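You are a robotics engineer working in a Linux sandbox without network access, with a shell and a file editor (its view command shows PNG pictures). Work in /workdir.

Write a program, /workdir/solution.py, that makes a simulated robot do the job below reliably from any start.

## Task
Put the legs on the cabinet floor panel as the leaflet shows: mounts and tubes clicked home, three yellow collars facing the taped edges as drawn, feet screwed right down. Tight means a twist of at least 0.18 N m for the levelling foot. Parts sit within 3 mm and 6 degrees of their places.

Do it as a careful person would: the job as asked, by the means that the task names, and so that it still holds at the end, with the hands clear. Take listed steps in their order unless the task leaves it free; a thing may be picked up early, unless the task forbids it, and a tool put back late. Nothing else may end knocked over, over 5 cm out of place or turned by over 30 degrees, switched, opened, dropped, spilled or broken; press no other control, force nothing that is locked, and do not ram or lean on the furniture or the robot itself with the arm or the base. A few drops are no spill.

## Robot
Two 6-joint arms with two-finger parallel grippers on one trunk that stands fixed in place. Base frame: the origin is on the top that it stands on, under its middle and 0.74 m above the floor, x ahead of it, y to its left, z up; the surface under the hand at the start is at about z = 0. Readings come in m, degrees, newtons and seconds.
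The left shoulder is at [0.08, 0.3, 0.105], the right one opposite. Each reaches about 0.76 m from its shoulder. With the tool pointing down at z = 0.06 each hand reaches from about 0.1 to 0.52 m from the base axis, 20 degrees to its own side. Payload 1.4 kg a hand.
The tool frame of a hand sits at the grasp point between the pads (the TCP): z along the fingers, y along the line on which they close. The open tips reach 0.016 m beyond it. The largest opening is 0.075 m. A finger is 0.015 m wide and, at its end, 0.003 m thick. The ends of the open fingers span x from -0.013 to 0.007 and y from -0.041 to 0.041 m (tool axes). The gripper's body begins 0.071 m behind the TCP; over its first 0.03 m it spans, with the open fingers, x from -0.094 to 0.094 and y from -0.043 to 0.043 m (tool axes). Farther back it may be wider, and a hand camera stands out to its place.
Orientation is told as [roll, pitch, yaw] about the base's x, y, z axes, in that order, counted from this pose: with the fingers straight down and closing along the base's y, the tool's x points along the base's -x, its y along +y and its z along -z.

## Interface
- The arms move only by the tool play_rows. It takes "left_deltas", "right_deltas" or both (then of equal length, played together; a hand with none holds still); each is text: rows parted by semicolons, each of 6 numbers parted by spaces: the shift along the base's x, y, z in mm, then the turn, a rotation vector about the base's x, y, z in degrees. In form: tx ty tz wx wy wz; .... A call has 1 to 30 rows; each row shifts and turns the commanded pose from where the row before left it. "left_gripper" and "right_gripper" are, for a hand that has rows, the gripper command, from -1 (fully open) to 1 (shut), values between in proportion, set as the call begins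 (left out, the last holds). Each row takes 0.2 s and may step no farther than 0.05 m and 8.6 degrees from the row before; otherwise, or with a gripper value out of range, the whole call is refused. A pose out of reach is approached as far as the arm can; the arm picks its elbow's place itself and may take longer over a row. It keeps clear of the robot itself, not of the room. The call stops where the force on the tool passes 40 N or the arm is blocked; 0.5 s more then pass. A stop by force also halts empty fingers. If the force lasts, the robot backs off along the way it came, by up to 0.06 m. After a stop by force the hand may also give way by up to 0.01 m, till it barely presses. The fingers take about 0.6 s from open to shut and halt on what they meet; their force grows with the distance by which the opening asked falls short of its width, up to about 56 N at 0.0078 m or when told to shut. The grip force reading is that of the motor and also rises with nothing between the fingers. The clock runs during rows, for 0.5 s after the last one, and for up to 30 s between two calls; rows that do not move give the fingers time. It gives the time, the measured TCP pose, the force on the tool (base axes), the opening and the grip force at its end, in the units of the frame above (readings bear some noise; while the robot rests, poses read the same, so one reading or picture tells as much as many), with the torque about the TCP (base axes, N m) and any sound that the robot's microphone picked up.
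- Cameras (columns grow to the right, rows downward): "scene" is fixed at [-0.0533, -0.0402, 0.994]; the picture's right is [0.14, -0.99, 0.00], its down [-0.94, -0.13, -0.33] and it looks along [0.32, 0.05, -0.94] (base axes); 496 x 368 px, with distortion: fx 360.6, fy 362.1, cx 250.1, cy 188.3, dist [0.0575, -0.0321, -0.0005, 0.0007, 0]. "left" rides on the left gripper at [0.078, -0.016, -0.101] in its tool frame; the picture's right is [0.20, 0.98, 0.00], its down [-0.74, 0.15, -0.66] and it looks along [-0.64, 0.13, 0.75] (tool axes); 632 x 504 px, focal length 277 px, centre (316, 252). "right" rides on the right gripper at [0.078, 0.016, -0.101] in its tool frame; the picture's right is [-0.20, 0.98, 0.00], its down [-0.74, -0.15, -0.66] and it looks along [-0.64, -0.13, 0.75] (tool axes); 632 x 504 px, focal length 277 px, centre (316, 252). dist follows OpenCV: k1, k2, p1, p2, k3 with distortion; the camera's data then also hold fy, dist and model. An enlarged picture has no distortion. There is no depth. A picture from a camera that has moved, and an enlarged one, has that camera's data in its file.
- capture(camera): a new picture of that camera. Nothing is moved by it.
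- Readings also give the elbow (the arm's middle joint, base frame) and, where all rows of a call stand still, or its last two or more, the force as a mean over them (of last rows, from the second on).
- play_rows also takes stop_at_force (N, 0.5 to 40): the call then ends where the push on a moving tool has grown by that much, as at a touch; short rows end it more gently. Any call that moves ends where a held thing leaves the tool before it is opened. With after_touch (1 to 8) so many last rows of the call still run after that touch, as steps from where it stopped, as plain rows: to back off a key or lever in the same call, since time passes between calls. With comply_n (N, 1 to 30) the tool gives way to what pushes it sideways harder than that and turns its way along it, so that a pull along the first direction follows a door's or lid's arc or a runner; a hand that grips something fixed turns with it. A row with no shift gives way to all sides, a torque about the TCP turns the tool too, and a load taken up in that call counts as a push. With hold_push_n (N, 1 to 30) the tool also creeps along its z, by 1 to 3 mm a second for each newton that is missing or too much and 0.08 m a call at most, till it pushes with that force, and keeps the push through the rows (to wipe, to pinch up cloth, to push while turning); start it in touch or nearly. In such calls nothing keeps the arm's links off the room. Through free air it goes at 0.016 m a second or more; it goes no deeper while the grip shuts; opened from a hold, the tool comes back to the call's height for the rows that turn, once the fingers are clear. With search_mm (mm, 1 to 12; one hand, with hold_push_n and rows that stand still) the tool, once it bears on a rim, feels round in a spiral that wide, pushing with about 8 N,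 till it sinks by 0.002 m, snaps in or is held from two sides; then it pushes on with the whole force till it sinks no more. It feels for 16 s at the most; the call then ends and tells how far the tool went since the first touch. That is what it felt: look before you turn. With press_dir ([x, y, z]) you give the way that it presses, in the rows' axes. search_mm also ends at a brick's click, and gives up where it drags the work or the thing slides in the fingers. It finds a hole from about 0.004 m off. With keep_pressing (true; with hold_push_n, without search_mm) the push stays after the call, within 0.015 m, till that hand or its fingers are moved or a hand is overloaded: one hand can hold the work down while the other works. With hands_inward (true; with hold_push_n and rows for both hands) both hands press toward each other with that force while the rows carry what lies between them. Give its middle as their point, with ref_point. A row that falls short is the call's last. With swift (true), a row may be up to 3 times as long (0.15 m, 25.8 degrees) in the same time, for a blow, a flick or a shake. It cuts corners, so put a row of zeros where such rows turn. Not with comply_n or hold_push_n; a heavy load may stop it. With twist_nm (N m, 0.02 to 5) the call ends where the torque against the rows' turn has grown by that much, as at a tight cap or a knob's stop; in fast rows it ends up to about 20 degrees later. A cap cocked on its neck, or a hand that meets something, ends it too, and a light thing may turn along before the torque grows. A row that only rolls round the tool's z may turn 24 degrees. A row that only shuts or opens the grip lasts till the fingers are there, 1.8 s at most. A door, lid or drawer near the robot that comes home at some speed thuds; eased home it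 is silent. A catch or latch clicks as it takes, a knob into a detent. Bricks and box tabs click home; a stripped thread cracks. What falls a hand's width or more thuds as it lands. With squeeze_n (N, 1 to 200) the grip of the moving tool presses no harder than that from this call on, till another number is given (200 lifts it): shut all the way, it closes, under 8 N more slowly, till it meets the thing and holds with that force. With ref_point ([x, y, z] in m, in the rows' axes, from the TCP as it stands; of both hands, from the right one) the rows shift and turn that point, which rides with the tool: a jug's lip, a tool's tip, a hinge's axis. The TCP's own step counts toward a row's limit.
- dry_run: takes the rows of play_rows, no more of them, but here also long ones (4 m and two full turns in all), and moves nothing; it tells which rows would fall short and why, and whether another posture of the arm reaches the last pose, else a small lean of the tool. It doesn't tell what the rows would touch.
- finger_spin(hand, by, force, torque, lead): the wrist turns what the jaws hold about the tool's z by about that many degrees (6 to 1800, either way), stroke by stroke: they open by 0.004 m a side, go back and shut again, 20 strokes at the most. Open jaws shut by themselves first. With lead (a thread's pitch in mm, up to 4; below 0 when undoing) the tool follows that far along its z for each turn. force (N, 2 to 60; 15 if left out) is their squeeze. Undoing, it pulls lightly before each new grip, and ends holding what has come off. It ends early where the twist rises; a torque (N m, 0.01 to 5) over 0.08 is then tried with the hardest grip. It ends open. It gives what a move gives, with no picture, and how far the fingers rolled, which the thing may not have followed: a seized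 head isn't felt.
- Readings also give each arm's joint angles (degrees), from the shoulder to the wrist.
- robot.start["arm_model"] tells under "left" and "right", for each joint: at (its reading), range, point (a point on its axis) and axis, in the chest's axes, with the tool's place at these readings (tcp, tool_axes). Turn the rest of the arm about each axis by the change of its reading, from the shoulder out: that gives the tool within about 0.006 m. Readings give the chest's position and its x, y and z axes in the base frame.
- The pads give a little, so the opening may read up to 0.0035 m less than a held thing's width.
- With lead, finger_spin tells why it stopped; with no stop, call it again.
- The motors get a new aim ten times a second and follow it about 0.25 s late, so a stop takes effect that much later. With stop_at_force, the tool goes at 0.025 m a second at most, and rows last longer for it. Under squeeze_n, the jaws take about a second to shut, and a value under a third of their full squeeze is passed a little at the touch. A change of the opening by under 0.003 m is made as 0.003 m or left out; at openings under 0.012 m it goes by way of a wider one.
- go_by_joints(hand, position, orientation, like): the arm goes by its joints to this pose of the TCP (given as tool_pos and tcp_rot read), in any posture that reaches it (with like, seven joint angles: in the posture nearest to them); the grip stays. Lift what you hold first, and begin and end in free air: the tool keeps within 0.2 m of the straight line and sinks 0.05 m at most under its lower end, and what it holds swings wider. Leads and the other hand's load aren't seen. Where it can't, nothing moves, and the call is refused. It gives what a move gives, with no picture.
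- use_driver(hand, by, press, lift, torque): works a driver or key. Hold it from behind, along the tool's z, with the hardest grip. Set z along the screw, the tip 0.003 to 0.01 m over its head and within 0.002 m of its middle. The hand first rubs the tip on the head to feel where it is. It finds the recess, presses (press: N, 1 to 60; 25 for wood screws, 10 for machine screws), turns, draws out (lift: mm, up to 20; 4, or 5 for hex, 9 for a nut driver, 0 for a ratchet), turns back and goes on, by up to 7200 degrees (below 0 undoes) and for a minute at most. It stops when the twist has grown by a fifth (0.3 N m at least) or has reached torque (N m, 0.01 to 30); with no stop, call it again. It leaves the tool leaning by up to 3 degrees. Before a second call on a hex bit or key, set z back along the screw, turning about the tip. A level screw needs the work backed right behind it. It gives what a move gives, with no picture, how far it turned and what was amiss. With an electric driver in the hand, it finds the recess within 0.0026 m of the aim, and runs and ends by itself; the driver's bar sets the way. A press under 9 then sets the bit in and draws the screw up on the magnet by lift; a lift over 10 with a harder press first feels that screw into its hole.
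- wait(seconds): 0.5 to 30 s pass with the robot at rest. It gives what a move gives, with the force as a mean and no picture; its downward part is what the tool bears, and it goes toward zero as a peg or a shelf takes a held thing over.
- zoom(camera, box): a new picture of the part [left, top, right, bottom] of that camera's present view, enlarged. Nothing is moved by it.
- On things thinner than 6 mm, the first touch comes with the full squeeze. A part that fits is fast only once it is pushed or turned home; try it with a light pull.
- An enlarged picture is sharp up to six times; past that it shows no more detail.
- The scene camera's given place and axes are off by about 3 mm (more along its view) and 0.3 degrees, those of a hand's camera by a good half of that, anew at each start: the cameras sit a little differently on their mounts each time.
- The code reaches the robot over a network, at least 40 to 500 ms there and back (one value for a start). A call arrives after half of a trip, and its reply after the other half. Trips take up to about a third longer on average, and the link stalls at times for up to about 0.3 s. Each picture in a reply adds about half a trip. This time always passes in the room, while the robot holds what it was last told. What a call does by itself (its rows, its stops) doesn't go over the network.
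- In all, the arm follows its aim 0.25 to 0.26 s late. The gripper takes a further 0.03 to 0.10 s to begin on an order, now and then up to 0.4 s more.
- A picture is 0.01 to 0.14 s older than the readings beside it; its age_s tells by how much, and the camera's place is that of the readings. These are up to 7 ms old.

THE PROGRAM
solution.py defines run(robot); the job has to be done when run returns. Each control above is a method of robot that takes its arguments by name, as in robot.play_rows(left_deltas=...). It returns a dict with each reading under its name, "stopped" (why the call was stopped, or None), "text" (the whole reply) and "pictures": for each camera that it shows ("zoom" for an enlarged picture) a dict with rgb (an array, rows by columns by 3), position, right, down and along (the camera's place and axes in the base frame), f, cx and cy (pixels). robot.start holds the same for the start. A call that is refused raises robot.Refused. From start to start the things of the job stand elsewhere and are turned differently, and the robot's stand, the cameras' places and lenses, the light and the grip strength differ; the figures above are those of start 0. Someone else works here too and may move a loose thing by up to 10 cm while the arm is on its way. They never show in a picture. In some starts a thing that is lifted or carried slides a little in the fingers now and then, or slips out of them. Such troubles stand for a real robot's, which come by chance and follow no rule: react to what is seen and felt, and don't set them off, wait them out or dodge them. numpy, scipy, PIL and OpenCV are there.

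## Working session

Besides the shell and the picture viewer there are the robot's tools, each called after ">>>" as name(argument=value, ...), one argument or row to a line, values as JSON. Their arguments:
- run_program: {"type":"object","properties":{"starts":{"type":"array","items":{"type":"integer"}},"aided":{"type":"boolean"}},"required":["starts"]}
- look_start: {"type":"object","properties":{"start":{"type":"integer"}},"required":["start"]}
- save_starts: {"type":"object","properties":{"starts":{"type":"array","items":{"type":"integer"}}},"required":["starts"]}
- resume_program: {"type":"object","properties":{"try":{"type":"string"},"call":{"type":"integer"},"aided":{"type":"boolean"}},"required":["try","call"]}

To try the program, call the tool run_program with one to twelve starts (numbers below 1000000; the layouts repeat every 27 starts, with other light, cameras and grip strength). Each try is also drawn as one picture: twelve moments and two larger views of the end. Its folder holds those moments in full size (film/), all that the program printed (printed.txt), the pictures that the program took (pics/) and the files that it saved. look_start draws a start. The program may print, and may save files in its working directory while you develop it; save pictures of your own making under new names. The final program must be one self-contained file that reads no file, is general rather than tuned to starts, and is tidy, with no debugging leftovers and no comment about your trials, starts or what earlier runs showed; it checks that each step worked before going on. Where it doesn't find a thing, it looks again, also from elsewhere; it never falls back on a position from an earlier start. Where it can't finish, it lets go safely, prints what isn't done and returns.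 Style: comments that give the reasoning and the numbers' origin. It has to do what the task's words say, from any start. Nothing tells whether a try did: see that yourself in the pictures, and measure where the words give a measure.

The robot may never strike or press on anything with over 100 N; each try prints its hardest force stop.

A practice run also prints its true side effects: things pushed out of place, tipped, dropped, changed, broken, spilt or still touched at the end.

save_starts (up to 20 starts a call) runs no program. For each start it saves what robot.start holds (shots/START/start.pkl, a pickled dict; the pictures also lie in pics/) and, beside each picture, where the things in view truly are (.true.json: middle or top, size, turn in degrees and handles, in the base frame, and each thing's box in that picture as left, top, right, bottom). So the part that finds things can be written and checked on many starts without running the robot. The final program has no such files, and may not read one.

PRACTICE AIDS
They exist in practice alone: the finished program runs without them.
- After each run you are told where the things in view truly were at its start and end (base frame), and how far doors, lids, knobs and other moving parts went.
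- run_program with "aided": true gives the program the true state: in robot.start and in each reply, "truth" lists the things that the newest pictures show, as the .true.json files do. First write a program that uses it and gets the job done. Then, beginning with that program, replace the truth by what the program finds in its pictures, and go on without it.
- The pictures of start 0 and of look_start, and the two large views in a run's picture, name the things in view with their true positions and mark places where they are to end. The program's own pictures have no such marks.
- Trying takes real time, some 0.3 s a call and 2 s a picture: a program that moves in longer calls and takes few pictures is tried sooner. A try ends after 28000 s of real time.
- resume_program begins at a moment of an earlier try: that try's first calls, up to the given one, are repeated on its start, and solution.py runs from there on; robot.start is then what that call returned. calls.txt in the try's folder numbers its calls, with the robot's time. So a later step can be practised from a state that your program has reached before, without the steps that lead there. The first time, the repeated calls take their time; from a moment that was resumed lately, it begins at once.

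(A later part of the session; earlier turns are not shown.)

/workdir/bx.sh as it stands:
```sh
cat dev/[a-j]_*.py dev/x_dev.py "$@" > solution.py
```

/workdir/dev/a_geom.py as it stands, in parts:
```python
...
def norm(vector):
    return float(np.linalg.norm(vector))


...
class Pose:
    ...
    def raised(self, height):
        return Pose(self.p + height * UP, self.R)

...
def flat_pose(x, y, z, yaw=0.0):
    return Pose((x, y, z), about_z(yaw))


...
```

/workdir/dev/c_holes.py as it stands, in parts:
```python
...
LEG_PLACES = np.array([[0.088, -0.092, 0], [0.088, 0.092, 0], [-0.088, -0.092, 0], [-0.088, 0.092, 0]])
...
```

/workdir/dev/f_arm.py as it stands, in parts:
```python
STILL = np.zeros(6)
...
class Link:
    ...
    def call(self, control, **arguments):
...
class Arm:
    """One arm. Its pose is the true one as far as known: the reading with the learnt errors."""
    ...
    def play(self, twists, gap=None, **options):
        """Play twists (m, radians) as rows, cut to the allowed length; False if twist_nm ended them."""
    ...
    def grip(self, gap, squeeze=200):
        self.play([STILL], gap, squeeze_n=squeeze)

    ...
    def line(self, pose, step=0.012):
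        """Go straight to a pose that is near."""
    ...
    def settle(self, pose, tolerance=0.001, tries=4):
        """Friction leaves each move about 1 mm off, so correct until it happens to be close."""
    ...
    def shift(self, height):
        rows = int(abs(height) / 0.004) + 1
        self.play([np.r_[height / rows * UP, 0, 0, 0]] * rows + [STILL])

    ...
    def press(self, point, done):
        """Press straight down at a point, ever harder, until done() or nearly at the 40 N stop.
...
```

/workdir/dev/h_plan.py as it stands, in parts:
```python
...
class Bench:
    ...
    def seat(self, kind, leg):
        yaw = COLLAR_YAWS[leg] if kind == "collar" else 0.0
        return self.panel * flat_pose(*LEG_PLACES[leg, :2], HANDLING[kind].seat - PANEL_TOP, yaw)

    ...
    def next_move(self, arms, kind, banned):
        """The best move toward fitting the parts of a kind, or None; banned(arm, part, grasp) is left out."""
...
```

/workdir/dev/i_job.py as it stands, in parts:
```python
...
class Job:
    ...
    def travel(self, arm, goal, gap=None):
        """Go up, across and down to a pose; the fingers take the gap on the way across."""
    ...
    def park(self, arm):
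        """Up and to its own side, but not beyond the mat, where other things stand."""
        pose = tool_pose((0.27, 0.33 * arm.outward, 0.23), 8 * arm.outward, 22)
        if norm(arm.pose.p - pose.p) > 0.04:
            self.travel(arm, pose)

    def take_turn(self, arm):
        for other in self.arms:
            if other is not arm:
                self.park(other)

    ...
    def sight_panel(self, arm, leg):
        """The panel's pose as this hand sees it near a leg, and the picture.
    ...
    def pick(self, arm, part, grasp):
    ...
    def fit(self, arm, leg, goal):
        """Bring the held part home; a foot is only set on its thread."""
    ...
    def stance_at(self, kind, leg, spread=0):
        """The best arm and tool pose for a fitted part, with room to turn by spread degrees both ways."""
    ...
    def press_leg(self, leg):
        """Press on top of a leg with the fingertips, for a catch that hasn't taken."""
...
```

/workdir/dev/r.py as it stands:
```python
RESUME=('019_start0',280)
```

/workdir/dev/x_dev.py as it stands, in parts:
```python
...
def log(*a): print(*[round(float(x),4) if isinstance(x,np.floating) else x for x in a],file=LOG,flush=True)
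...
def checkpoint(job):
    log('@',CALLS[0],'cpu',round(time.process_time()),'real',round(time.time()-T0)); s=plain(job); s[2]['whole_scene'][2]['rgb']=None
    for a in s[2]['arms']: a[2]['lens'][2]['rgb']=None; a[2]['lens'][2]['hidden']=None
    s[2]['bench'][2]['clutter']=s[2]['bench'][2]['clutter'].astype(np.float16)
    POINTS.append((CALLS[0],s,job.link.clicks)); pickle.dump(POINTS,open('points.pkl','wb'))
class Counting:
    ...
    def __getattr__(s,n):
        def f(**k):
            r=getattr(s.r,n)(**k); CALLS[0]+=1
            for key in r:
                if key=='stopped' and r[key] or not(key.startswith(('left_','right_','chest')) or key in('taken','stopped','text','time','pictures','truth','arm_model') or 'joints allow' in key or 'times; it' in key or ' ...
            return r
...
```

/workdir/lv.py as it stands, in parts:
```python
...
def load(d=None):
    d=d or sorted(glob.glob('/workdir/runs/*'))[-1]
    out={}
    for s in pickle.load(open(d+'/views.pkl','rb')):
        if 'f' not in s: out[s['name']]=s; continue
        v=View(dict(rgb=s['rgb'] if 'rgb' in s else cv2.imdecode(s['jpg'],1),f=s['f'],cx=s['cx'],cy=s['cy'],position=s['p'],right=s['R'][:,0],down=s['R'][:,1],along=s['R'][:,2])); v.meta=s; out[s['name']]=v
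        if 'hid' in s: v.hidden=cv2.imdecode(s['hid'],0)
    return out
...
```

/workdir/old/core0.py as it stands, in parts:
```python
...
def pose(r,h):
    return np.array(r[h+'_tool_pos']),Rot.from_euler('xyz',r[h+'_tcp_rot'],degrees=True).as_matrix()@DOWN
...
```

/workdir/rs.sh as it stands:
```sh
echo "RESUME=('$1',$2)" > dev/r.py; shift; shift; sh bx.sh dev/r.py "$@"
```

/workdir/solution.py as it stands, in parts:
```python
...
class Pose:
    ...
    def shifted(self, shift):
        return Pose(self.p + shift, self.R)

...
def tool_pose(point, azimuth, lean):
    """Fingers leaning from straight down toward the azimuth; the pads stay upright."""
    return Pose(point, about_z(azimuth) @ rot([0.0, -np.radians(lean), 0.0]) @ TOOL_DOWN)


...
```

```bash
cd /workdir && ls runs; python3 -c "
import json,glob
t=json.load(open(glob.glob('shots/0/pics/*scene*.true.json')[0]))
t=t if isinstance(t,list) else t['things']
for x in t[:3]+t[4:7]: print(x)
"; grep -n -i -B3 -A6 "pop" runs/01[0-8]*/log.txt | cut -c1-220 | head -120
```

```text
002_start0
003_start0
004_start0
004_start3
004_start6
005_start0
006_start0
007_start0
008_start0
009_start0
010_start0
010_start4
011_start0
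012_start0
013_start0
014_start0
015_start0
016_start1
016_start7
017_start1
017_start12
017_start19
017_start2
017_start4
017_start7
018_start1
019_start0
020_start0
{'name': 'cabinet floor panel', 'centre': [0.29, 0.059, 0.009], 'size': [0.264, 0.266, 0.018], 'yaw': -91.0, 'tilt': 0, 'foot_top_z': [0.0, 0.018], 'box': [181, 139, 287, 240]}
{'name': 'plinth collar', 'centre': [0.395, 0.244, 0.012], 'size': [0.042, 0.048, 0.024], 'yaw': -62.0, 'tilt': 0, 'foot_top_z': [0.0, 0.024], 'box': [172, 137, 189, 156]}
{'name': 'plinth collar', 'centre': [0.449, 0.342, 0.012], 'size': [0.042, 0.048, 0.024], 'yaw': -95.0, 'tilt': 0, 'foot_top_z': [0.0, 0.024], 'box': [147, 117, 161, 136]}
{'name': 'leg mount', 'centre': [0.197, 0.241, 0.018], 'size': [0.058, 0.058, 0.035], 'yaw': -85.0, 'tilt': 0, 'foot_top_z': [0.0, 0.035], 'box': [156, 199, 178, 220]}
{'name': 'leg tube', 'centre': [0.374, -0.122, 0.052], 'size': [0.042, 0.042, 0.104], 'yaw': -87.0, 'tilt': 0, 'foot_top_z': [0.0, 0.104], 'box': [294, 149, 312, 175]}
{'name': 'levelling foot', 'centre': [0.104, -0.063, 0.021], 'size': [0.054, 0.054, 0.041], 'yaw': -75.0, 'tilt': 0, 'foot_top_z': [0.0, 0.041], 'box': [260, 245, 280, 266]}
runs/013_start0/log.txt-4-   ! 2.00 times; it has an f, cx and cy of its own : 
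runs/013_start0/log.txt-5-   settle 1 [ 0.55 -0.28 -0.48 -0.07 -0.04 -0.14]
runs/013_start0/log.txt-6-grip t 363.2 p [197.61 -31.23 148.82] az/lean/roll [-237.     -0.07   -0.24] F [-0.4 -3.5 -0.3] T [0.02 0.08 0.04] gap 0.053 16.8
runs/013_start0/log.txt:7:   ! heard : pop
runs/013_start0/log.txt-8-  turn t 365.6 p [196.72 -28.94 149.58] az/lean/roll [64.26 -0.31 -0.55] F [3.1 4.2 2.8] T [-0.07  0.06  0.08] gap 0.053 16.6
runs/013_start0/log.txt-9-  turn t 368.1 p [199.31 -28.91 149.21] az/lean/roll [ 3.81 -0.3  -0.75] F [1.1 4.6 2.8] T [-0.09 -0.01  0.01] gap 0.053 16.7
runs/013_start0/log.txt-10-[([0.192, -0.032, 0.098], -92.0), ([0.201, -0.033, 0.075], -58.0), ([0.201, -0.033, 0.13], -153.0), ([0.201, -0.033, 0.028], -92.0)]
runs/013_start0/log.txt-11-   settle 1 [ 1.39  0.2   0.84  0.16  0.16 -0.47]
runs/013_start0/log.txt-12-grip t 379.8 p [197.7  -31.47 145.77] az/lean/roll [-236.98    0.13   -0.34] F [-1.  -3.  -0.8] T [0.06 0.07 0.05] gap 0.0527 16.1
runs/013_start0/log.txt-13-  turn t 382.2 p [197.48 -30.17 145.44] az/lean/roll [63.76 -0.   -0.64] F [ 0.3 -0.6 -0.1] T [0.   0.04 0.05] gap 0.0527 16.0
--
runs/015_start0/log.txt-23-   settle 2 [-0.55  0.56  0.37 -0.15 -0.1   0.  ]
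runs/015_start0/log.txt-24-grip t 515.2 p [373.31 -36.81 142.22] az/lean/roll [ 89.81 -28.26   0.8 ] F [ 0.3 -0.3  2.2] T [-0.02  0.02 -0.02] gap 0.0524 15.6
runs/015_start0/log.txt-25-  turn t 520.4 p [372.69 -34.72 141.29] az/lean/roll [ -9.67 -26.6    0.42] F [-3.  -2.   0.4] T [ 0.3  -0.08  0.03] gap 0.0524 15.1
runs/015_start0/log.txt:26:   ! heard : pop
runs/015_start0/log.txt-27-   ! heard : snap
runs/015_start0/log.txt-28-   settle 2 [ 0.07 -1.38  0.17 -0.17  0.05 -0.31]
runs/015_start0/log.txt-29-grip t 530.5 p [374.49 -35.62 142.1 ] az/lean/roll [-269.96  -27.93    0.08] F [1.  0.6 0.2] T [-0.02  0.01  0.02] gap 0.053 14.9
runs/015_start0/log.txt-30-  turn t 534.9 p [374.34 -34.79 141.15] az/lean/roll [ -9.46 -27.9   -0.11] F [-2.8 -1.5  1. ] T [-0.02 -0.04  0.01] gap 0.053 14.6
runs/015_start0/log.txt-31-      [(' tube', [0.377, -0.036, 0.074], -52.0, 0), ('mount', [0.377, -0.036, 0.027], -91.0, 0), (' foot', [0.377, -0.036, 0.128], 106.0, 0)]
runs/015_start0/log.txt-32-   settle 2 [-0.06  0.56 -0.29 -0.15  0.08  0.03]
```

```bash
cd /workdir && sed -i "s/'text','time','pictures'/'text','time','stops so far','pictures'/" dev/x_dev.py && cat > dev/e1.py <<'E'

def truth(job,leg,arm=None):
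    at=job.bench.panel(LEG_PLACES[leg])+[.006,.007,0]; seen={}
    for cam in ([arm.side] if arm else ['scene']):
        for t in job.link.call('capture',camera=cam)['truth']:
            if norm((np.array(t['centre'])-at)[:2])<.03: seen[t['name'][-5:]]=(np.round(np.array(t['centre'])*1000).astype(int).tolist(),[round(1000*z) for z in t['foot_top_z']],t['yaw'],t['tilt'])
    log('      T',sorted(seen.items()))
def st(tag,arm): log('  ',tag,1000*arm.pose.p,'F',arm.force,'M',arm.torque,arm.gap)
def hold_tube(job,leg):
    arm,grasp=job.stance_at('tube',leg); 
    job.travel(arm,(job.bench.seat('tube',leg)*grasp).raised(.04),.054)
    panel=job.sight_panel(arm,leg)[0]; t=panel*job.bench.fitted[leg]['tube']; t=flat_pose(*t.p,panel.yaw)*grasp
    arm.settle(t.raised(.03)); arm.line(t,.008); arm.settle(t); arm.grip(0); st('grip',arm); return arm,t
def resumed(job):
    b=job.bench
    # sideways on leg 1
    for d in ([0,1,0],[1,0,0]):
        arm,t=hold_tube(job,1); truth(job,1,arm); c=job.link.clicks
        for i in range(10):
            arm.play([np.r_[np.array(d)*.003,0,0,0],STILL]); st('side',arm)
            if job.link.clicks<c: break
        truth(job,1,arm)
        arm.play([np.r_[-np.array(d)*.003*(i+1),0,0,0],STILL]); st('back',arm); truth(job,1,arm)
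        arm.grip(.054); st('open',arm); truth(job,1,arm)
        arm.settle(t); arm.grip(0); arm.press(b.seat('tube',1).p,lambda: job.link.clicks>=8); truth(job,1,arm); arm.grip(.054)
        job.link.clicks=8
    # pull
    arm,t=hold_tube(job,1); c=job.link.clicks
    for i in range(14):
        arm.shift(.003); st('pull',arm)
        if job.link.clicks<c: break
    truth(job,1,arm); arm.shift(-.003*(i+1)); arm.grip(.054); truth(job,1,arm)
    arm.settle(t); arm.grip(0); arm.press(b.seat('tube',1).p,lambda: job.link.clicks>=8); truth(job,1,arm); arm.grip(.054)
    job.link.clicks=8
    # feet: fine sink
    def sink(self,most):
        done=0
        while done<most+.012:
            step=.009 if done==0 else .004 if self.part.pose.p[2]>.113 else .002
            self.shift(-step); done+=step; log('      sink',round(1000*done),1000*self.part.pose.p,self.force,self.torque,np.degrees(self.part.pose.R[:2,2]))
            if self.force[2]>6: break
        return done
    Arm.sink=sink
    for i in range(4):
        m=b.next_move(job.arms,'foot',job.has_failed); log('MOVE',m.leg,m.arm.side); job.take_turn(m.arm); job.pick(m.arm,m.part,m.grasp)
        lg=job.let_go
        def let(arm): truth(job,m.leg,arm); lg(arm); truth(job,m.leg,arm)
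        job.let_go=let; job.fit(m.arm,m.leg,m.goal); del job.let_go
        checkpoint(job)
    for a in job.arms: job.park(a)
    for leg in range(4): truth(job,leg)
E
sh rs.sh 020_start0 448 dev/e1.py
```

```text
(no output)
```

>>> resume_program(
  try="020_start0",
  call=448,
  aided=true,
)

```text
start 0: the program ran to its end; ended at 941 s after 244 calls; force stops 0; side effects: none; picture: runs/021_start0/film.png
truly, at the start (base frame, m): cabinet floor panel middle [0.29, 0.059, 0.009], turned -91.0 degrees; plinth collar middle [0.395, 0.244, 0.012], turned -62.0 degrees; plinth collar middle [0.449, 0.342, 0.012], turned -95.0 degrees; plinth collar middle [0.487, 0.123, 0.012], turned -31.0 degrees; leg mount middle [0.197, 0.241, 0.018], turned -85.0 degrees; leg tube middle [0.374, -0.122, 0.052], turned -87.0 degrees; levelling foot middle [0.104, -0.063, 0.021], turned -75.0 degrees; leg mount middle [0.163, 0.356, 0.018], turned -104.0 degrees; leg tube middle [0.382, -0.211, 0.052], turned -77.0 degrees; levelling foot middle [0.182, -0.191, 0.021], turned -87.0 degrees; leg mount middle [0.292, 0.246, 0.018], turned -81.0 degrees; leg tube middle [0.502, -0.155, 0.052], turned -104.0 degrees; levelling foot middle [0.278, -0.144, 0.021], turned -61.0 degrees; leg mount middle [0.286, 0.344, 0.018], turned -104.0 degrees; leg tube middle [0.485, -0.247, 0.052], turned -69.0 degrees; levelling foot middle [0.297, -0.257, 0.021], turned -83.0 degrees
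truly, at the end (base frame, m): cabinet floor panel middle [0.3, 0.061, 0.009], turned -91.0 degrees; plinth collar middle [0.205, -0.029, 0.096], turned -95.0 degrees; plinth collar middle [0.207, 0.154, 0.097], turned -91.0 degrees; plinth collar middle [0.388, -0.039, 0.096], turned -5.0 degrees; leg mount middle [0.39, 0.153, 0.027], turned -91.0 degrees; leg tube middle [0.39, 0.153, 0.074], turned -58.0 degrees; levelling foot middle [0.214, 0.154, 0.131], turned -6.0 degrees; leg mount middle [0.214, 0.154, 0.028], turned 179.0 degrees; levelling foot middle [0.39, 0.153, 0.13], turned -38.0 degrees; leg mount middle [0.212, -0.03, 0.027], turned 179.0 degrees; leg tube middle [0.214, 0.154, 0.075], turned -49.0 degrees; levelling foot middle [0.212, -0.03, 0.13], turned -30.0 degrees; leg mount middle [0.388, -0.032, 0.027], turned 90.0 degrees; leg tube middle [0.388, -0.032, 0.074], turned -35.0 degrees; levelling foot middle [0.388, -0.032, 0.13], turned 13.0 degrees; purple oven breaker middle [0.345, -0.316, 0.037], turned -90.0 degrees
```

```bash
cd /workdir; cut -c1-230 runs/021_start0/log.txt
```

```text
   stance left 8 330 0.1
   panel 0.86 1.48 [-0.57  1.04  0.18] 0.06
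   grip [373.36 141.97 114.07] F [-0.3 -0.5  0.3] M [-0.01 -0.02  0.  ] 0.0347
      T [(' tube', ([380, 150, 74], [22, 126], -58.0, 0)), ('mount', ([380, 150, 27], [9, 44], -91.0, 0))]
   side [373.41 142.38 113.89] F [-3.9  0.5 -0.4] M [0.09 0.08 0.  ] 0.0347
   side [373.41 142.8  114.09] F [ 1.9 -1.5  1.3] M [0.32 0.09 0.04] 0.0347
   ! 467 heard : pop
   side [373.68 144.52 114.1 ] F [-4.4 -1.7 -0.3] M [ 0.   -0.05  0.09] 0.0347
      T [(' tube', ([380, 151, 75], [22, 127], -58.0, 1)), ('mount', ([380, 150, 27], [9, 45], -91.0, 1))]
   back [372.88 142.27 113.8 ] F [-1.8  2.2 -0.3] M [ 0.01  0.01 -0.02] 0.0347
      T [(' tube', ([380, 150, 74], [22, 126], -58.0, 0)), ('mount', ([380, 150, 27], [9, 44], -91.0, 0))]
   ! 471 heard : snap
   open [372.44 141.56 114.08] F [-2.9  1.  -0.7] M [ 0.    0.   -0.02] 0.0537
      T [(' tube', ([380, 150, 74], [22, 126], -58.0, 0)), ('mount', ([380, 150, 27], [9, 44], -91.0, 0))]
      T [(' tube', ([380, 150, 74], [22, 126], -58.0, 0)), ('mount', ([380, 150, 27], [9, 44], -91.0, 0))]
   stance left 8 330 0.1
   panel 0.84 1.23 [-0.52 -0.79  0.24] -0.16
   grip [372.83 141.26 114.33] F [-0.8  0.  -0.1] M [0.01 0.01 0.  ] 0.0343
      T [(' tube', ([379, 150, 74], [22, 126], -58.0, 0)), ('mount', ([379, 150, 27], [9, 44], -91.0, 0))]
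   side [373.36 141.59 114.17] F [-3.8  1.4 -0.4] M [-0.18 -0.3   0.05] 0.0343
   side [373.5  141.48 114.22] F [-3.9  1.7 -0.4] M [-0.13 -0.25 -0.06] 0.0343
   side [373.89 141.87 113.94] F [-3.9  1.  -0.1] M [-0.03 -0.28 -0.03] 0.0343
   side [374.25 142.1  113.85] F [-4.7  1.1 -0.2] M [ 0.   -0.33 -0.09] 0.0343
   side [374.99 141.76 114.16] F [-5.3 -0.7 -0.6] M [ 0.   -0.33 -0.11] 0.0343
   side [377.4  141.98 114.07] F [-6.3 -0.1  0. ] M [ 0.07 -0.38 -0.13] 0.0343
   side [379.01 141.76 114.16] F [-5.2  0.2 -0.4] M [ 0.11 -0.34 -0.24] 0.0343
   side [381.69 141.65 114.06] F [-5.5 -0.1  0. ] M [ 0.06 -0.36 -0.27] 0.0343
   side [384.39 141.63 114.16] F [-5.2  0.3  0. ] M [ 0.18 -0.39 -0.26] 0.0343
   side [386.57 140.91 114.05] F [-4.7 -0.5  0.6] M [-0.03 -0.41 -0.29] 0.0343
      T [(' tube', ([392, 149, 74], [22, 126], -59.0, 0)), ('mount', ([392, 149, 27], [9, 44], -92.0, 0))]
   back [381.04 141.74 114.69] F [6.5 1.3 1.9] M [-0.14  0.44 -0.31] 0.0343
      T [(' tube', ([388, 151, 74], [22, 126], -58.0, 0)), ('mount', ([388, 151, 27], [9, 44], -91.0, 0))]
   open [381.42 141.91 114.43] F [ 0.7 -0.3  0.4] M [ 0.    0.01 -0.05] 0.0544
      T [(' tube', ([388, 151, 74], [22, 126], -59.0, 0)), ('mount', ([388, 151, 27], [9, 44], -91.0, 0))]
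      T [(' tube', ([388, 150, 74], [22, 126], -59.0, 0)), ('mount', ([388, 150, 27], [9, 44], -92.0, 0))]
   stance left 8 330 0.1
   panel 0.85 1.3 [ 8.81 -0.36  0.34] -0.36
   grip [382.52 141.18 115.09] F [ 1.9 -0.7  0.6] M [-0.12  0.08  0.04] 0.0347
   pull [382.62 140.88 115.22] F [-2.   1.7 -4.5] M [-0.13 -0.05  0.  ] 0.0347
   pull [382.72 140.76 115.41] F [-3.3  1.6 -5.6] M [-0.3  -0.22 -0.04] 0.0347
   pull [382.72 140.74 115.71] F [-1.4  2.4 -6.3] M [-0.18 -0.2  -0.07] 0.0347
   pull [382.49 141.11 116.32] F [-2.9  1.3 -7.1] M [ 0.11 -0.2  -0.06] 0.0347
   pull [383.92 140.82 116.92] F [-3.9  2.  -8.5] M [ 0.04 -0.37 -0.12] 0.0347
   pull [383.86 141.16 117.72] F [-3.5  0.9 -8.9] M [ 0.12 -0.26 -0.07] 0.0347
   pull [384.97 141.68 119.41] F [-2.7  0.7 -9.9] M [ 0.22 -0.31 -0.09] 0.0347
   pull [384.68 142.25 121.01] F [ -7.5   2.  -12. ] M [ 0.31 -0.46 -0.02] 0.0347
   pull [386.14 143.52 124.  ] F [-1.6  0.8 -9.1] M [ 0.28 -0.33 -0.05] 0.0347
   pull [387.02 144.18 126.78] F [ -2.1   0.6 -10.4] M [ 0.34 -0.44 -0.03] 0.0347
   pull [387.9  145.14 129.27] F [ -3.6   0.9 -10.1] M [ 0.41 -0.48 -0.08] 0.0347
   pull [389.26 146.2  132.96] F [-2.2  0.8 -9.6] M [ 0.41 -0.52 -0.04] 0.0347
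   pull [389.57 146.19 134.75] F [ -2.3   1.  -10.4] M [ 0.46 -0.57 -0.1 ] 0.0347
   pull [389.83 146.82 138.04] F [ -3.    0.6 -10.2] M [ 0.55 -0.57 -0.08] 0.0347
      T [(' tube', ([398, 157, 96], [43, 150], -58.0, 4)), ('mount', ([400, 160, 49], [29, 69], -91.0, 4))]
      T [(' tube', ([389, 154, 74], [22, 126], -57.0, 0)), ('mount', ([389, 154, 27], [9, 44], -90.0, 0))]
      T [(' tube', ([389, 152, 74], [22, 126], -57.0, 0)), ('mount', ([389, 152, 27], [9, 44], -90.0, 0))]
MOVE 3 left
   loose 0.89 0.17 [ 0.31 -0.64  0.1 ] -1.4
   grip 0.052 [0.7 0.6 0. ] [-0.11  0.21  0.27]
   held 0.86 0.07 [ 0.92 -0.24 -0.84] [-0.38 -0.15 -0.02] y -0.48
   panel 0.75 2.27 [ 1.35 -0.68 -0.08] 1.05
   aim (0, 0) [ 0.39 -0.1  30.17]
      sink 9 [207.59 145.63 121.46] [-0.6 -1.6  0.6] [0.07 0.02 0.01] [0.28 0.62]
      sink 13 [207.46 145.66 117.17] [-0.3 -1.2  0.6] [0.04 0.01 0.02] [0.42 0.63]
      sink 17 [207.5  145.06 111.97] [ 0.3 -1.4  1. ] [0.04 0.   0.03] [0.49 0.7 ]
   ! 570 heard : pop
      sink 19 [207.53 146.4  110.77] [-0.4 -1.   0.4] [0.02 0.02 0.01] [0.23 0.57]
      sink 21 [207.69 146.54 110.48] [ 0.9 -1.5  2.6] [0.09 0.   0.04] [0.29 0.65]
      sink 23 [207.81 146.93 110.37] [ 1.  -0.3  5.4] [0.11 0.05 0.05] [0.2  0.69]
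      sink 25 [207.39 146.95 110.26] [ 1.7 -1.2  6.9] [0.15 0.05 0.02] [0.05 0.82]
   sunk 25 [ 0.11  1.67 11.34] [ 1.7 -1.2  6.9]
   home 11.3 [ 1.7 -1.2  6.9] 7
      T [(' foot', ([214, 156, 131], [110, 152], -6.0, 1)), (' tube', ([214, 155, 75], [23, 128], -48.0, 1)), ('mount', ([214, 154, 28], [10, 46], 179.0, 1)), ('ollar', ([207, 155, 97], [85, 110], -90.0, 1))]
      T [(' foot', ([214, 154, 131], [111, 152], -6.0, 0)), (' tube', ([214, 154, 75], [23, 127], -49.0, 0)), ('mount', ([214, 154, 28], [10, 45], 179.0, 0)), ('ollar', ([207, 154, 97], [85, 109], -91.0, 0))]
@ 576 cpu 11 real 434
MOVE 2 right
   loose 0.92 0.18 [-0.03 -0.26 -0.3 ] -2.2
   grip 0.053 [-0.3 -0.9  0.5] [ 0.81  0.51 -0.14]
   held 0.76 0.08 [ 0.61 -1.49  0.67] [ 0.24 -0.29 -0.4 ] y -1.28
   panel 0.8 2.25 [ 0.53  1.12 -0.24] -0.05
   aim (0, 0) [-0.4   0.05 29.87]
      sink 9 [205.68 -37.93 119.74] [0.4 1.3 0.4] [-0.04 -0.01 -0.01] [0.37 0.25]
      sink 13 [205.61 -37.67 115.73] [0.1 1.  0.5] [-0.02 -0.01 -0.03] [0.29 0.12]
      sink 17 [205.94 -37.76 111.14] [0.7 1.1 0.1] [-0.03  0.    0.  ] [ 0.18 -0.04]
      sink 19 [205.71 -37.48 109.85] [ 1.7  1.9 -0.1] [-0.02  0.    0.  ] [0.23 0.04]
   ! 607 heard : pop
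      sink 21 [206.01 -37.84 108.46] [1.6 0.7 0.8] [-0.01 -0.01  0.02] [ 0.08 -0.22]
   ! 608 heard : snap
      sink 23 [206.15 -38.03 108.36] [-0.6  1.8  2.2] [-0.06 -0.21 -0.01] [ 0.05 -0.19]
   ! 609 heard : pop
      sink 25 [206.   -38.12 108.28] [0.7 1.8 3.9] [-0.12 -0.02  0.01] [-0.06 -0.36]
      sink 27 [205.88 -38.21 108.45] [0.7 2.7 5.9] [-0.17  0.05  0.04] [-0.38 -0.87]
      sink 29 [205.91 -38.12 108.32] [0.6 1.  6.7] [-0.21  0.07 -0.01] [-0.39 -0.89]
   sunk 29 [ 0.05 -0.09  9.56] [0.6 1.  6.7]
   home 9.3 [0.6 1.  6.7] 6
      T [(' foot', ([212, -31, 130], [109, 151], -30.0, 0)), (' tube', ([212, -30, 74], [22, 126], -29.0, 0)), ('mount', ([212, -30, 27], [9, 44], 179.0, 0)), ('ollar', ([205, -29, 96], [84, 108], -95.0, 0))]
      T [(' foot', ([212, -30, 130], [109, 150], -30.0, 0)), (' tube', ([212, -30, 74], [22, 126], -29.0, 0)), ('mount', ([212, -30, 27], [9, 44], 180.0, 0)), ('ollar', ([205, -29, 96], [84, 108], -95.0, 0))]
@ 614 cpu 16 real 493
MOVE 1 left
   loose 0.98 0.17 [-0.01 -0.57 -0.17] 0.4
   grip 0.0527 [-0.5 -0.8  0.3] [ 0.36  0.54 -1.74]
   held 0.67 0.09 [ 1.61 -0.67 -0.78] [-0.32 -0.   -0.4 ] y -0.77
   panel 0.87 1.17 [-0.9  -0.59  0.12] -0.13
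   aim (0, 0) [-0.01  0.19 29.48]
      sink 9 [382.72 143.77 117.13] [-1.8  0.8 -1.3] [0.03 0.06 0.07] [ 0.32 -0.44]
      sink 13 [382.02 143.64 110.89] [ 1.9 -0.1  0. ] [0.01 0.02 0.02] [ 0.42 -0.47]
      sink 15 [382.85 143.38 109.58] [ 0.6 -0.5  0.7] [-0.14 -0.15  0.01] [ 0.29 -0.49]
      sink 17 [382.59 143.33 109.57] [ 1.9 -0.7  2.8] [-0.03  0.03  0.03] [ 0.21 -0.43]
      sink 19 [382.58 143.55 109.36] [0.7 0.1 2. ] [-0.04  0.21  0.  ] [ 0.04 -0.31]
      sink 21 [382.35 143.56 109.75] [ 1.5 -1.   3.5] [0.03 0.39 0.03] [-0.18 -0.29]
      sink 23 [382.38 143.53 109.54] [ 2.1 -0.6  5.9] [0.   0.32 0.02] [-0.14 -0.24]
      sink 25 [382.52 143.24 109.41] [ 2.  -0.8  5.6] [0.08 0.31 0.04] [-0.55  0.04]
      sink 27 [382.64 143.19 109.4 ] [ 1.2 -0.5  5.5] [0.03 0.41 0.02] [-0.72  0.15]
      sink 29 [382.87 143.07 109.28] [ 1.  -0.2  5. ] [0.01 0.38 0.01] [-1.06  0.37]
      sink 31 [382.84 142.69 109.18] [ 1.3 -0.8  6.3] [0.04 0.34 0.06] [-1.14  0.43]
   sunk 31 [-0.12 -0.67 10.06] [ 1.3 -0.8  6.3]
   home 10.2 [ 1.3 -0.8  6.3] 6
      T [(' foot', ([389, 152, 130], [109, 150], -38.0, 0)), (' tube', ([389, 153, 74], [22, 126], -58.0, 0)), ('mount', ([390, 153, 27], [9, 44], -91.0, 0))]
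      T [(' foot', ([390, 153, 130], [109, 150], -38.0, 0)), (' tube', ([390, 153, 74], [22, 126], -58.0, 0)), ('mount', ([390, 153, 27], [9, 44], -91.0, 0))]
@ 650 cpu 20 real 545
MOVE 0 right
   loose 0.72 0.17 [-0.06 -0.64 -0.02] -1.5
   grip 0.0527 [ 0.7 -0.8  1.6] [-0.06  0.19  0.95]
   held 0.79 0.1 [ 0.74 -1.39 -0.51] [-0.03 -0.05 -0.03] y -1.4
   panel 0.88 1.31 [0.51 0.51 0.42] 0.15
   aim (0, 0) [ 0.69  0.01 32.67]
      sink 9 [381.   -40.63 119.68] [2.5 1.9 1.2] [-0.02  0.04 -0.03] [0.41 0.14]
      sink 13 [380.78 -40.54 115.69] [1.1 1.4 0.4] [0.02 0.02 0.03] [0.35 0.09]
      sink 17 [380.33 -40.5  111.98] [ 1.1  1.1 -0.4] [-0.01  0.03  0.  ] [0.34 0.1 ]
      sink 19 [380.42 -39.71 110.57] [ 7.1  3.3 -0.1] [-0.06  0.    0.04] [0.23 0.08]
      sink 21 [380.36 -39.56 109.49] [1.4 0.7 1.6] [-0.03  0.07  0.04] [0.15 0.02]
      sink 23 [380.13 -39.48 109.4 ] [2.7 1.3 2.5] [-0.1   0.09  0.02] [-0.   -0.11]
      sink 25 [380.44 -40.04 109.22] [-2.6 -1.4  0.2] [-0.16  0.19  0.01] [-0.23 -0.3 ]
      sink 27 [380.26 -39.81 109.44] [1.5 0.8 3.3] [-0.17  0.27 -0.02] [-0.4  -0.42]
      sink 29 [380.52 -40.   108.85] [1.3 0.9 6.1] [-0.2   0.26 -0.05] [-0.55 -0.55]
   sunk 29 [-0.43  0.22  9.43] [1.3 0.9 6.1]
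   home 9.9 [1.3 0.9 6.1] 6
      T [(' foot', ([388, -32, 130], [109, 150], 13.0, 0)), (' tube', ([388, -32, 74], [22, 126], -35.0, 0)), ('mount', ([388, -32, 27], [9, 44], 90.0, 0)), ('ollar', ([388, -39, 96], [84, 108], -5.0, 0))]
      T [(' foot', ([388, -32, 130], [109, 150], 13.0, 0)), (' tube', ([388, -32, 74], [22, 126], -35.0, 0)), ('mount', ([388, -32, 27], [9, 44], 90.0, 0)), ('ollar', ([388, -39, 96], [84, 108], -5.0, 0))]
@ 686 cpu 22 real 582
      T [(' foot', ([388, -32, 130], [109, 150], 13.0, 0)), (' tube', ([388, -32, 74], [22, 126], -35.0, 0)), ('mount', ([388, -32, 27], [9, 44], 90.0, 0)), ('ollar', ([388, -39, 96], [84, 108], -5.0, 0))]
      T [(' foot', ([390, 153, 130], [109, 150], -38.0, 0)), (' tube', ([390, 153, 74], [22, 126], -58.0, 0)), ('mount', ([390, 153, 27], [9, 44], -91.0, 0))]
      T [(' foot', ([212, -30, 130], [109, 150], -30.0, 0)), ('mount', ([212, -30, 27], [9, 44], 179.0, 0)), ('ollar', ([205, -29, 96], [84, 108], -95.0, 0))]
      T [(' foot', ([214, 154, 131], [111, 152], -6.0, 0)), (' tube', ([214, 154, 75], [23, 127], -49.0, 0)), ('mount', ([214, 154, 28], [10, 45], 179.0, 0)), ('ollar', ([207, 154, 97], [85, 109], -91.0, 0))]
end 692 cpu 22 real 586
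```

```bash
cd /workdir && python3 - <<'E'
s=open('dev/e1.py').read()
s=s[:s.index('def resumed')]
open('dev/e0.py','w').write(s)
open('dev/e2.py','w').write(s+'''
def hold_foot(job,leg,sq=200):
    arm,grasp=job.stance_at('foot',leg); 
    job.travel(arm,(job.bench.seat('foot',leg)*grasp).raised(.045),.072)
    panel=job.sight_panel(arm,leg)[0]; t=panel*job.bench.fitted[leg]['foot']; t=flat_pose(*t.p,panel.yaw)*grasp
    arm.settle(t.raised(.03)); arm.line(t,.008); arm.settle(t); arm.grip(0,sq); st('grip',arm); return arm,t
def wiggle(job,leg,arm,d):
    for a in (.004,.007,.010,.013):
        v=np.r_[np.array(d)*a,0,0,0]
        arm.play([v/2,v/2,STILL,STILL,STILL,-v/2,-v/2,-v/2,STILL,v/2,STILL,STILL]); st('wiggle %g'%a,arm)
        if arm.reply.get('heard'): log(arm.reply['text'][-300:]); break
    truth(job,leg,arm)
def resumed(job):
    b=job.bench
    log('=== press 3'); job.link.clicks=7; job.press_leg(3); arm=min(job.arms,key=lambda a:a.pose.p[2]); truth(job,3,arm); arm.shift(.015); truth(job,3,arm)
    log('=== pull 2'); arm,t=hold_foot(job,2); truth(job,2,arm)
    for i in range(6):
        arm.shift(.003); st('pull',arm)
        if i%2: truth(job,2,arm)
    arm.shift(-.018); arm.grip(.072); truth(job,2,arm)
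    log('=== wiggle 1'); 
    for d in ([0,1,0],[0,-1,0],[-1,0,0]):
        arm,t=hold_foot(job,1); wiggle(job,1,arm,d); arm.grip(.072); truth(job,1,arm)
        log('=== press 1'); job.link.clicks=7; job.press_leg(1); truth(job,1,arm); arm.shift(.015); truth(job,1,arm)
''')
E
sh rs.sh 021_start0 686 dev/e2.py
```

```text
(no output)
```

>>> resume_program(
  try="021_start0",
  call=686,
  aided=true,
)

```text
start 0: the program ran to its end; ended at 1129 s after 158 calls; force stops 0; side effects: none; picture: runs/022_start0/film.png
truly, at the start (base frame, m): cabinet floor panel middle [0.29, 0.059, 0.009], turned -91.0 degrees; plinth collar middle [0.395, 0.244, 0.012], turned -62.0 degrees; plinth collar middle [0.449, 0.342, 0.012], turned -95.0 degrees; plinth collar middle [0.487, 0.123, 0.012], turned -31.0 degrees; leg mount middle [0.197, 0.241, 0.018], turned -85.0 degrees; leg tube middle [0.374, -0.122, 0.052], turned -87.0 degrees; levelling foot middle [0.104, -0.063, 0.021], turned -75.0 degrees; leg mount middle [0.163, 0.356, 0.018], turned -104.0 degrees; leg tube middle [0.382, -0.211, 0.052], turned -77.0 degrees; levelling foot middle [0.182, -0.191, 0.021], turned -87.0 degrees; leg mount middle [0.292, 0.246, 0.018], turned -81.0 degrees; leg tube middle [0.502, -0.155, 0.052], turned -104.0 degrees; levelling foot middle [0.278, -0.144, 0.021], turned -61.0 degrees; leg mount middle [0.286, 0.344, 0.018], turned -104.0 degrees; leg tube middle [0.485, -0.247, 0.052], turned -69.0 degrees; levelling foot middle [0.297, -0.257, 0.021], turned -83.0 degrees
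truly, at the end (base frame, m): cabinet floor panel middle [0.3, 0.061, 0.009], turned -90.0 degrees; plinth collar middle [0.206, -0.029, 0.097], turned -96.0 degrees; plinth collar middle [0.208, 0.153, 0.096], turned -91.0 degrees; plinth collar middle [0.389, -0.039, 0.096], turned -5.0 degrees; leg mount middle [0.39, 0.152, 0.027], turned -90.0 degrees; leg tube middle [0.39, 0.152, 0.074], turned -58.0 degrees; levelling foot middle [0.214, 0.153, 0.13], turned -6.0 degrees; leg mount middle [0.214, 0.153, 0.027], turned 179.0 degrees; levelling foot middle [0.39, 0.152, 0.13], turned -38.0 degrees; leg mount middle [0.212, -0.031, 0.028], turned 179.0 degrees; leg tube middle [0.214, 0.153, 0.074], turned -48.0 degrees; levelling foot middle [0.212, -0.031, 0.131], turned -30.0 degrees; leg mount middle [0.388, -0.032, 0.027], turned 90.0 degrees; leg tube middle [0.388, -0.032, 0.074], turned -35.0 degrees; levelling foot middle [0.388, -0.032, 0.13], turned 13.0 degrees; purple oven breaker middle [0.345, -0.316, 0.037], turned -90.0 degrees
```

```bash
cd /workdir; cut -c1-230 runs/022_start0/log.txt
```

```text
=== press 3
   stance left 8 310 0.4
   panel 0.74 2.7 [1.02 0.19 0.1 ] -0.12
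      press 8 [ 1.2  0.  12.2] 167.5 7
      press 16 [-0.6  0.3 19.2] 167.0 7
      press 22 [ 0.7  1.  22.7] 164.4 7
      press 27 [-1.3  1.5 25.6] 162.8 7
      press 30 [-0.1 -0.1 30.7] 162.5 7
      press 33 [ 0.7  1.4 30.9] 162.1 7
      press 35 [ 0.6 -0.3 32.4] 162.1 7
      press 36 [ 1.1 -0.1 34.7] 162.0 7
      press 38 [ 0.5  0.3 37.3] 161.9 7
      T [(' foot', ([213, 153, 130], [109, 150], -6.0, 0)), (' tube', ([213, 154, 74], [22, 126], -48.0, 0)), ('mount', ([214, 154, 27], [9, 44], 179.0, 0)), ('ollar', ([207, 154, 96], [84, 108], -91.0, 0))]
      T [(' foot', ([214, 154, 130], [109, 150], -6.0, 0)), (' tube', ([214, 154, 74], [22, 126], -48.0, 0)), ('mount', ([214, 154, 27], [9, 44], 179.0, 0)), ('ollar', ([207, 154, 96], [84, 108], -91.0, 0))]
=== pull 2
   stance left 15 290 0.2
   panel 0.76 1.64 [-0.   -1.02 -0.6 ] 0.24
   grip [205.36 -37.65 144.19] F [ 0.5 -0.9 -0.9] M [ 0.04  0.   -0.01] 0.0527
      T [(' foot', ([212, -30, 130], [109, 150], -30.0, 0)), (' tube', ([212, -30, 74], [22, 126], -29.0, 0)), ('mount', ([212, -30, 27], [9, 44], 179.0, 0)), ('ollar', ([205, -29, 96], [84, 108], -96.0, 0))]
   pull [205.62 -37.86 147.09] F [-0.8  1.7 -1.9] M [-0.05 -0.02 -0.02] 0.0527
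   pull [205.59 -37.38 148.61] F [-0.3  1.  -1.7] M [-0.04 -0.01  0.  ] 0.0527
      T [(' foot', ([212, -30, 134], [114, 155], -30.0, 0)), (' tube', ([212, -30, 79], [27, 131], -29.0, 0)), ('mount', ([212, -30, 31], [13, 49], 179.0, 0)), ('ollar', ([205, -29, 101], [89, 113], -96.0, 0))]
   pull [205.28 -37.33 151.25] F [-1.2  1.9 -1.4] M [-0.03 -0.03  0.01] 0.0527
   pull [205.2  -37.58 154.73] F [-1.3  1.2 -2. ] M [-0.03 -0.03 -0.03] 0.0527
      T [(' foot', ([212, -30, 140], [120, 161], -30.0, 0)), (' tube', ([212, -30, 85], [33, 137], -29.0, 0)), ('mount', ([212, -30, 37], [19, 55], 179.0, 0)), ('ollar', ([205, -29, 107], [95, 119], -96.0, 0))]
   pull [205.4  -37.72 158.23] F [-0.6 -0.2 -2.1] M [-0.03  0.01 -0.02] 0.0527
   pull [205.45 -38.28 160.62] F [-0.4  2.4 -2.6] M [-0.02 -0.02  0.  ] 0.0527
      T [(' foot', ([212, -30, 146], [125, 167], -30.0, 0)), (' tube', ([212, -31, 91], [38, 143], -29.0, 0)), ('mount', ([212, -31, 43], [25, 61], 179.0, 0)), ('ollar', ([205, -29, 113], [100, 125], -96.0, 0))]
      T [(' foot', ([212, -30, 131], [111, 152], -30.0, 0)), (' tube', ([212, -30, 75], [23, 127], -29.0, 0)), ('mount', ([212, -30, 28], [10, 45], 179.0, 0)), ('ollar', ([205, -29, 97], [85, 109], -96.0, 0))]
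=== wiggle 1
   stance left 15 330 0.5
   panel 0.89 1.41 [-0.04  0.57  0.65] -0.24
   grip [382.57 144.37 147.8 ] F [0.  0.8 0.1] M [0.   0.05 0.03] 0.0524
   wiggle 0.004 [382.45 144.27 147.86] F [-0.3  1.7  0.5] M [-0.08  0.16 -0.01] 0.0524
   wiggle 0.007 [382.53 143.86 147.8 ] F [-0.4  1.5  1.3] M [-0.25  0.08 -0.01] 0.0524
   ! 745 heard : pop
   wiggle 0.01 [382.83 143.68 149.11] F [ 0.9 -0.3  1.1] M [0.02 0.   0.02] 0.0524
t_gripper_force: 0.0
right_joint angles: [-3.9, -14.5, 0.0, 93.5, 81.1, 93.3, 3.8]
right_elbow: [0.0141, -0.2971, 0.361]
left joints allow a turn about the tool's z of: [110.0, -130.0]
chest position: [-0.0001, 0.0001, 0.105]
chest axes: [[1.0, 0.0, 0.0], [0.0, 1.0, 0.0], [0.0, 0.0, 1.0]]
heard: pop
      T [(' foot', ([389, 151, 131], [110, 152], -38.0, 1)), (' tube', ([389, 152, 76], [23, 128], -58.0, 1)), ('mount', ([390, 152, 28], [10, 46], -91.0, 1))]
      T [(' foot', ([390, 152, 131], [111, 152], -38.0, 0)), (' tube', ([390, 152, 75], [23, 127], -58.0, 0)), ('mount', ([390, 152, 28], [10, 45], -91.0, 0))]
=== press 1
   stance left 15 330 0.2
   panel 0.89 1.4 [ 0.31 -0.21  1.11] 0.01
      press 8 [ 1.1 -1.4 13.8] 167.0 7
      press 16 [-1.7  0.6 19.2] 166.1 7
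      press 22 [-0.5  0.5 23.9] 161.9 7
      press 26 [-3.3  2.  25.2] 158.8 7
      press 30 [-0.6 -0.5 29.3] 158.5 7
      press 33 [-1.5  0.8 32.2] 158.1 7
      press 34 [-1.3  1.2 33.8] 157.9 7
      press 36 [-1.1  0.4 35.1] 157.8 7
      T [(' foot', ([390, 152, 130], [109, 150], -38.0, 0)), (' tube', ([390, 152, 74], [22, 126], -58.0, 0)), ('mount', ([390, 152, 27], [9, 44], -91.0, 0))]
      T [(' foot', ([390, 152, 130], [109, 150], -38.0, 0)), (' tube', ([390, 152, 74], [22, 126], -58.0, 0)), ('mount', ([390, 152, 27], [9, 44], -91.0, 0))]
   stance left 15 330 0.2
   panel 0.89 1.4 [ 0.47 -0.8   0.51] -0.09
   grip [384.39 142.73 145.26] F [-0.8 -0.3  0.1] M [ 0.03 -0.02 -0.01] 0.0524
   wiggle 0.004 [383.92 142.89 145.27] F [-0.2 -0.2  0.2] M [ 0.02  0.03 -0.02] 0.0524
   wiggle 0.007 [383.74 143.09 145.27] F [ 0.7 -0.1  0.4] M [-0.01  0.02  0.01] 0.0524
   wiggle 0.01 [383.67 143.28 146.76] F [0.  0.7 0. ] M [ 0.01  0.06 -0.01] 0.0524
   wiggle 0.013 [383.15 143.51 146.66] F [-2.8  1.1 -0.7] M [-0.05  0.01 -0.03] 0.0524
      T [(' foot', ([389, 153, 131], [110, 152], -38.0, 1)), (' tube', ([389, 153, 76], [23, 128], -58.0, 1)), ('mount', ([390, 152, 28], [10, 46], -91.0, 1))]
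      T [(' foot', ([390, 152, 131], [111, 152], -38.0, 0)), (' tube', ([390, 152, 75], [23, 127], -58.0, 0)), ('mount', ([390, 152, 28], [10, 45], -91.0, 0))]
=== press 1
   stance left 15 330 0.2
   panel 0.89 1.38 [-0.23  0.32  1.03] -0.18
      press 8 [-4.5  1.4  6.5] 167.4 7
      press 16 [ 0.  -1.4 19.6] 166.0 7
      press 22 [-1.3  1.  22. ] 164.6 7
      press 27 [ 0.5 -0.5 26. ] 160.0 7
      press 30 [ 0.7 -0.2 29.5] 158.6 7
      press 33 [ 1.  -0.5 31.3] 158.3 7
      press 35 [ 0.5 -0.1 32.8] 158.2 7
      press 36 [-0.9 -0.3 34.1] 158.0 7
      press 38 [ 1.2 -0.3 37.3] 157.9 7
      T [(' foot', ([390, 152, 130], [109, 150], -38.0, 0)), (' tube', ([390, 152, 74], [22, 126], -58.0, 0)), ('mount', ([390, 152, 27], [9, 44], -91.0, 0))]
      T [(' foot', ([390, 152, 130], [109, 150], -38.0, 0)), (' tube', ([390, 152, 74], [22, 126], -58.0, 0)), ('mount', ([390, 152, 27], [9, 44], -91.0, 0))]
   stance left 15 340 0.2
   panel 0.87 1.28 [0.13 0.76 0.17] 0.18
   grip [384.33 144.22 143.84] F [-1.5  0.2 -0.3] M [ 0.03 -0.02  0.  ] 0.0527
   wiggle 0.004 [384.3  144.41 143.85] F [ 0.2 -0.3  0.8] M [ 0.01 -0.03  0.  ] 0.0527
   wiggle 0.007 [384.78 144.41 143.85] F [ 1.8 -0.9  0.3] M [ 0.02 -0.02 -0.02] 0.0527
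   wiggle 0.01 [384.59 143.99 145.06] F [ 2.5 -1.   1.9] M [0.05 0.01 0.02] 0.0527
   wiggle 0.013 [384.73 143.68 145.07] F [ 2.  -0.1  0.9] M [0.03 0.06 0.02] 0.0527
      T [(' foot', ([391, 153, 131], [110, 152], -38.0, 1)), (' tube', ([391, 153, 76], [23, 128], -57.0, 0)), ('mount', ([390, 152, 28], [10, 46], -90.0, 0))]
      T [(' foot', ([390, 152, 131], [111, 152], -38.0, 0)), (' tube', ([390, 152, 75], [23, 127], -57.0, 0)), ('mount', ([390, 152, 28], [10, 45], -90.0, 0))]
=== press 1
   stance left 15 340 0.2
   panel 0.88 1.53 [ 0.38 -0.31  1.03] -0.13
      press 8 [-0.5  0.2  9.6] 167.5 7
      press 16 [-2.3  0.4 15.4] 166.1 7
      press 23 [-1.9  1.4 23.8] 163.5 7
      press 28 [-0.1 -0.2 25.2] 159.8 7
      press 32 [-0.8  0.7 27.9] 158.9 7
      press 35 [-1.9  0.8 30.8] 158.7 7
      press 37 [ 2.4 -0.5 36.6] 158.1 7
      T [(' foot', ([390, 152, 130], [109, 150], -38.0, 0)), (' tube', ([390, 152, 74], [22, 126], -58.0, 0)), ('mount', ([390, 152, 27], [9, 44], -90.0, 0))]
      T [(' foot', ([390, 152, 130], [109, 150], -38.0, 0)), (' tube', ([390, 152, 74], [22, 126], -58.0, 0)), ('mount', ([390, 152, 27], [9, 44], -90.0, 0))]
end 844 cpu 9 real 508
```

```bash
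cd /workdir && python3 - <<'E'
s=open('dev/e2.py').read()
s=s[:s.index('def resumed')]
open('dev/e0.py','w').write(s)
open('dev/e3.py','w').write(s+'''
def pull(job,leg,arm,n=3):
    z=arm.pose.p[2]; done=0
    for i in range(8):
        arm.shift(.003); done+=.003; st('pull',arm)
        if arm.force[2]<-7 or arm.pose.p[2]>z+n*.001: break
    truth(job,leg,arm); arm.shift(-done)
def pr(job,leg,arm):
    c=job.link.clicks; arm.sink(.002); arm.press(job.bench.seat('foot',leg).p,lambda: job.link.clicks>c); truth(job,leg,arm); return job.link.clicks>c
def resumed(job):
    b=job.bench
    log('=== A pull 3'); arm,t=hold_foot(job,3); pull(job,3,arm,5)
    log('=== B press gripped'); pr(job,3,arm); arm.grip(.072); arm.settle(t); arm.grip(0); pull(job,3,arm,12)
    log('=== B2 press gripped after 12 mm'); pr(job,3,arm); arm.grip(.072)
    log('=== C leg 1 press and twist'); arm,t=hold_foot(job,1); arm.sink(.002); arm.shift(-.008); st('pushed',arm)
    for d in ([1,0],[0,1],[-1,0],[0,-1]):
        v=np.r_[np.array(d)*.008,0,0,0,0]; arm.play([v,STILL,STILL,-v,STILL]); st('wig',arm)
    truth(job,1,arm); arm.shift(.008); arm.grip(.072)
    log('=== D plate of leg 2'); arm=job.arms[0]; job.take_turn(arm)
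    for off,az in (([0.0,0.0255],-90),):
        tip=b.panel(LEG_PLACES[2]+[off[0],off[1],.004]); P=tool_pose(tip,az,35); P=P.shifted(-P.R[:,2]*.016)
        job.travel(arm,P.shifted(-P.R[:,2]*.04),0); panel=job.sight_panel(arm,2)[0]
        tip=panel(LEG_PLACES[2]+[off[0],off[1]+.001,.005]); P=tool_pose(tip,az,35); P=P.shifted(-P.R[:,2]*.016)
        arm.settle(P.shifted(-P.R[:,2]*.02)); arm.settle(P.raised(.004)); arm.sink(.006); c=job.link.clicks
        arm.press(tip,lambda: job.link.clicks>c); truth(job,2,arm); arm.line(P.shifted(-P.R[:,2]*.04))
''')
E
sh rs.sh 022_start0 686 dev/e3.py; sed -i "s/^RESUME=.*/RESUME=('021_start0',686)/" solution.py
```

```text
(no output)
```

>>> resume_program(
  try="022_start0",
  call=844,
  aided=true,
)

```text
start 0: the program ran to its end; ended at 1219 s after 75 calls; force stops 1, the hardest at 52 N; side effects: legs foot1 is still touched; picture: runs/023_start0/film.png
truly, at the start (base frame, m): cabinet floor panel middle [0.29, 0.059, 0.009], turned -91.0 degrees; plinth collar middle [0.395, 0.244, 0.012], turned -62.0 degrees; plinth collar middle [0.449, 0.342, 0.012], turned -95.0 degrees; plinth collar middle [0.487, 0.123, 0.012], turned -31.0 degrees; leg mount middle [0.197, 0.241, 0.018], turned -85.0 degrees; leg tube middle [0.374, -0.122, 0.052], turned -87.0 degrees; levelling foot middle [0.104, -0.063, 0.021], turned -75.0 degrees; leg mount middle [0.163, 0.356, 0.018], turned -104.0 degrees; leg tube middle [0.382, -0.211, 0.052], turned -77.0 degrees; levelling foot middle [0.182, -0.191, 0.021], turned -87.0 degrees; leg mount middle [0.292, 0.246, 0.018], turned -81.0 degrees; leg tube middle [0.502, -0.155, 0.052], turned -104.0 degrees; levelling foot middle [0.278, -0.144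, 0.021], turned -61.0 degrees; leg mount middle [0.286, 0.344, 0.018], turned -104.0 degrees; leg tube middle [0.485, -0.247, 0.052], turned -69.0 degrees; levelling foot middle [0.297, -0.257, 0.021], turned -83.0 degrees
truly, at the end (base frame, m): cabinet floor panel middle [0.3, 0.061, 0.009], turned -91.0 degrees; plinth collar middle [0.206, -0.029, 0.097], turned -96.0 degrees; plinth collar middle [0.206, 0.155, 0.105], turned -90.0 degrees; plinth collar middle [0.389, -0.039, 0.096], turned -5.0 degrees; leg mount middle [0.39, 0.152, 0.028], turned -89.0 degrees; leg tube middle [0.39, 0.152, 0.075], turned -57.0 degrees; levelling foot middle [0.212, 0.155, 0.139], turned -2.0 degrees; leg mount middle [0.212, 0.155, 0.036], turned -180.0 degrees; levelling foot middle [0.39, 0.152, 0.131], turned -37.0 degrees; leg mount middle [0.212, -0.031, 0.028], turned 179.0 degrees; leg tube middle [0.212, 0.155, 0.083], turned -47.0 degrees; levelling foot middle [0.212, -0.031, 0.131], turned -30.0 degrees; leg mount middle [0.388, -0.032, 0.027], turned 90.0 degrees; leg tube middle [0.388, -0.032, 0.074], turned -35.0 degrees; levelling foot middle [0.388, -0.032, 0.13], turned 13.0 degrees; purple oven breaker middle [0.345, -0.316, 0.037], turned -90.0 degrees
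```

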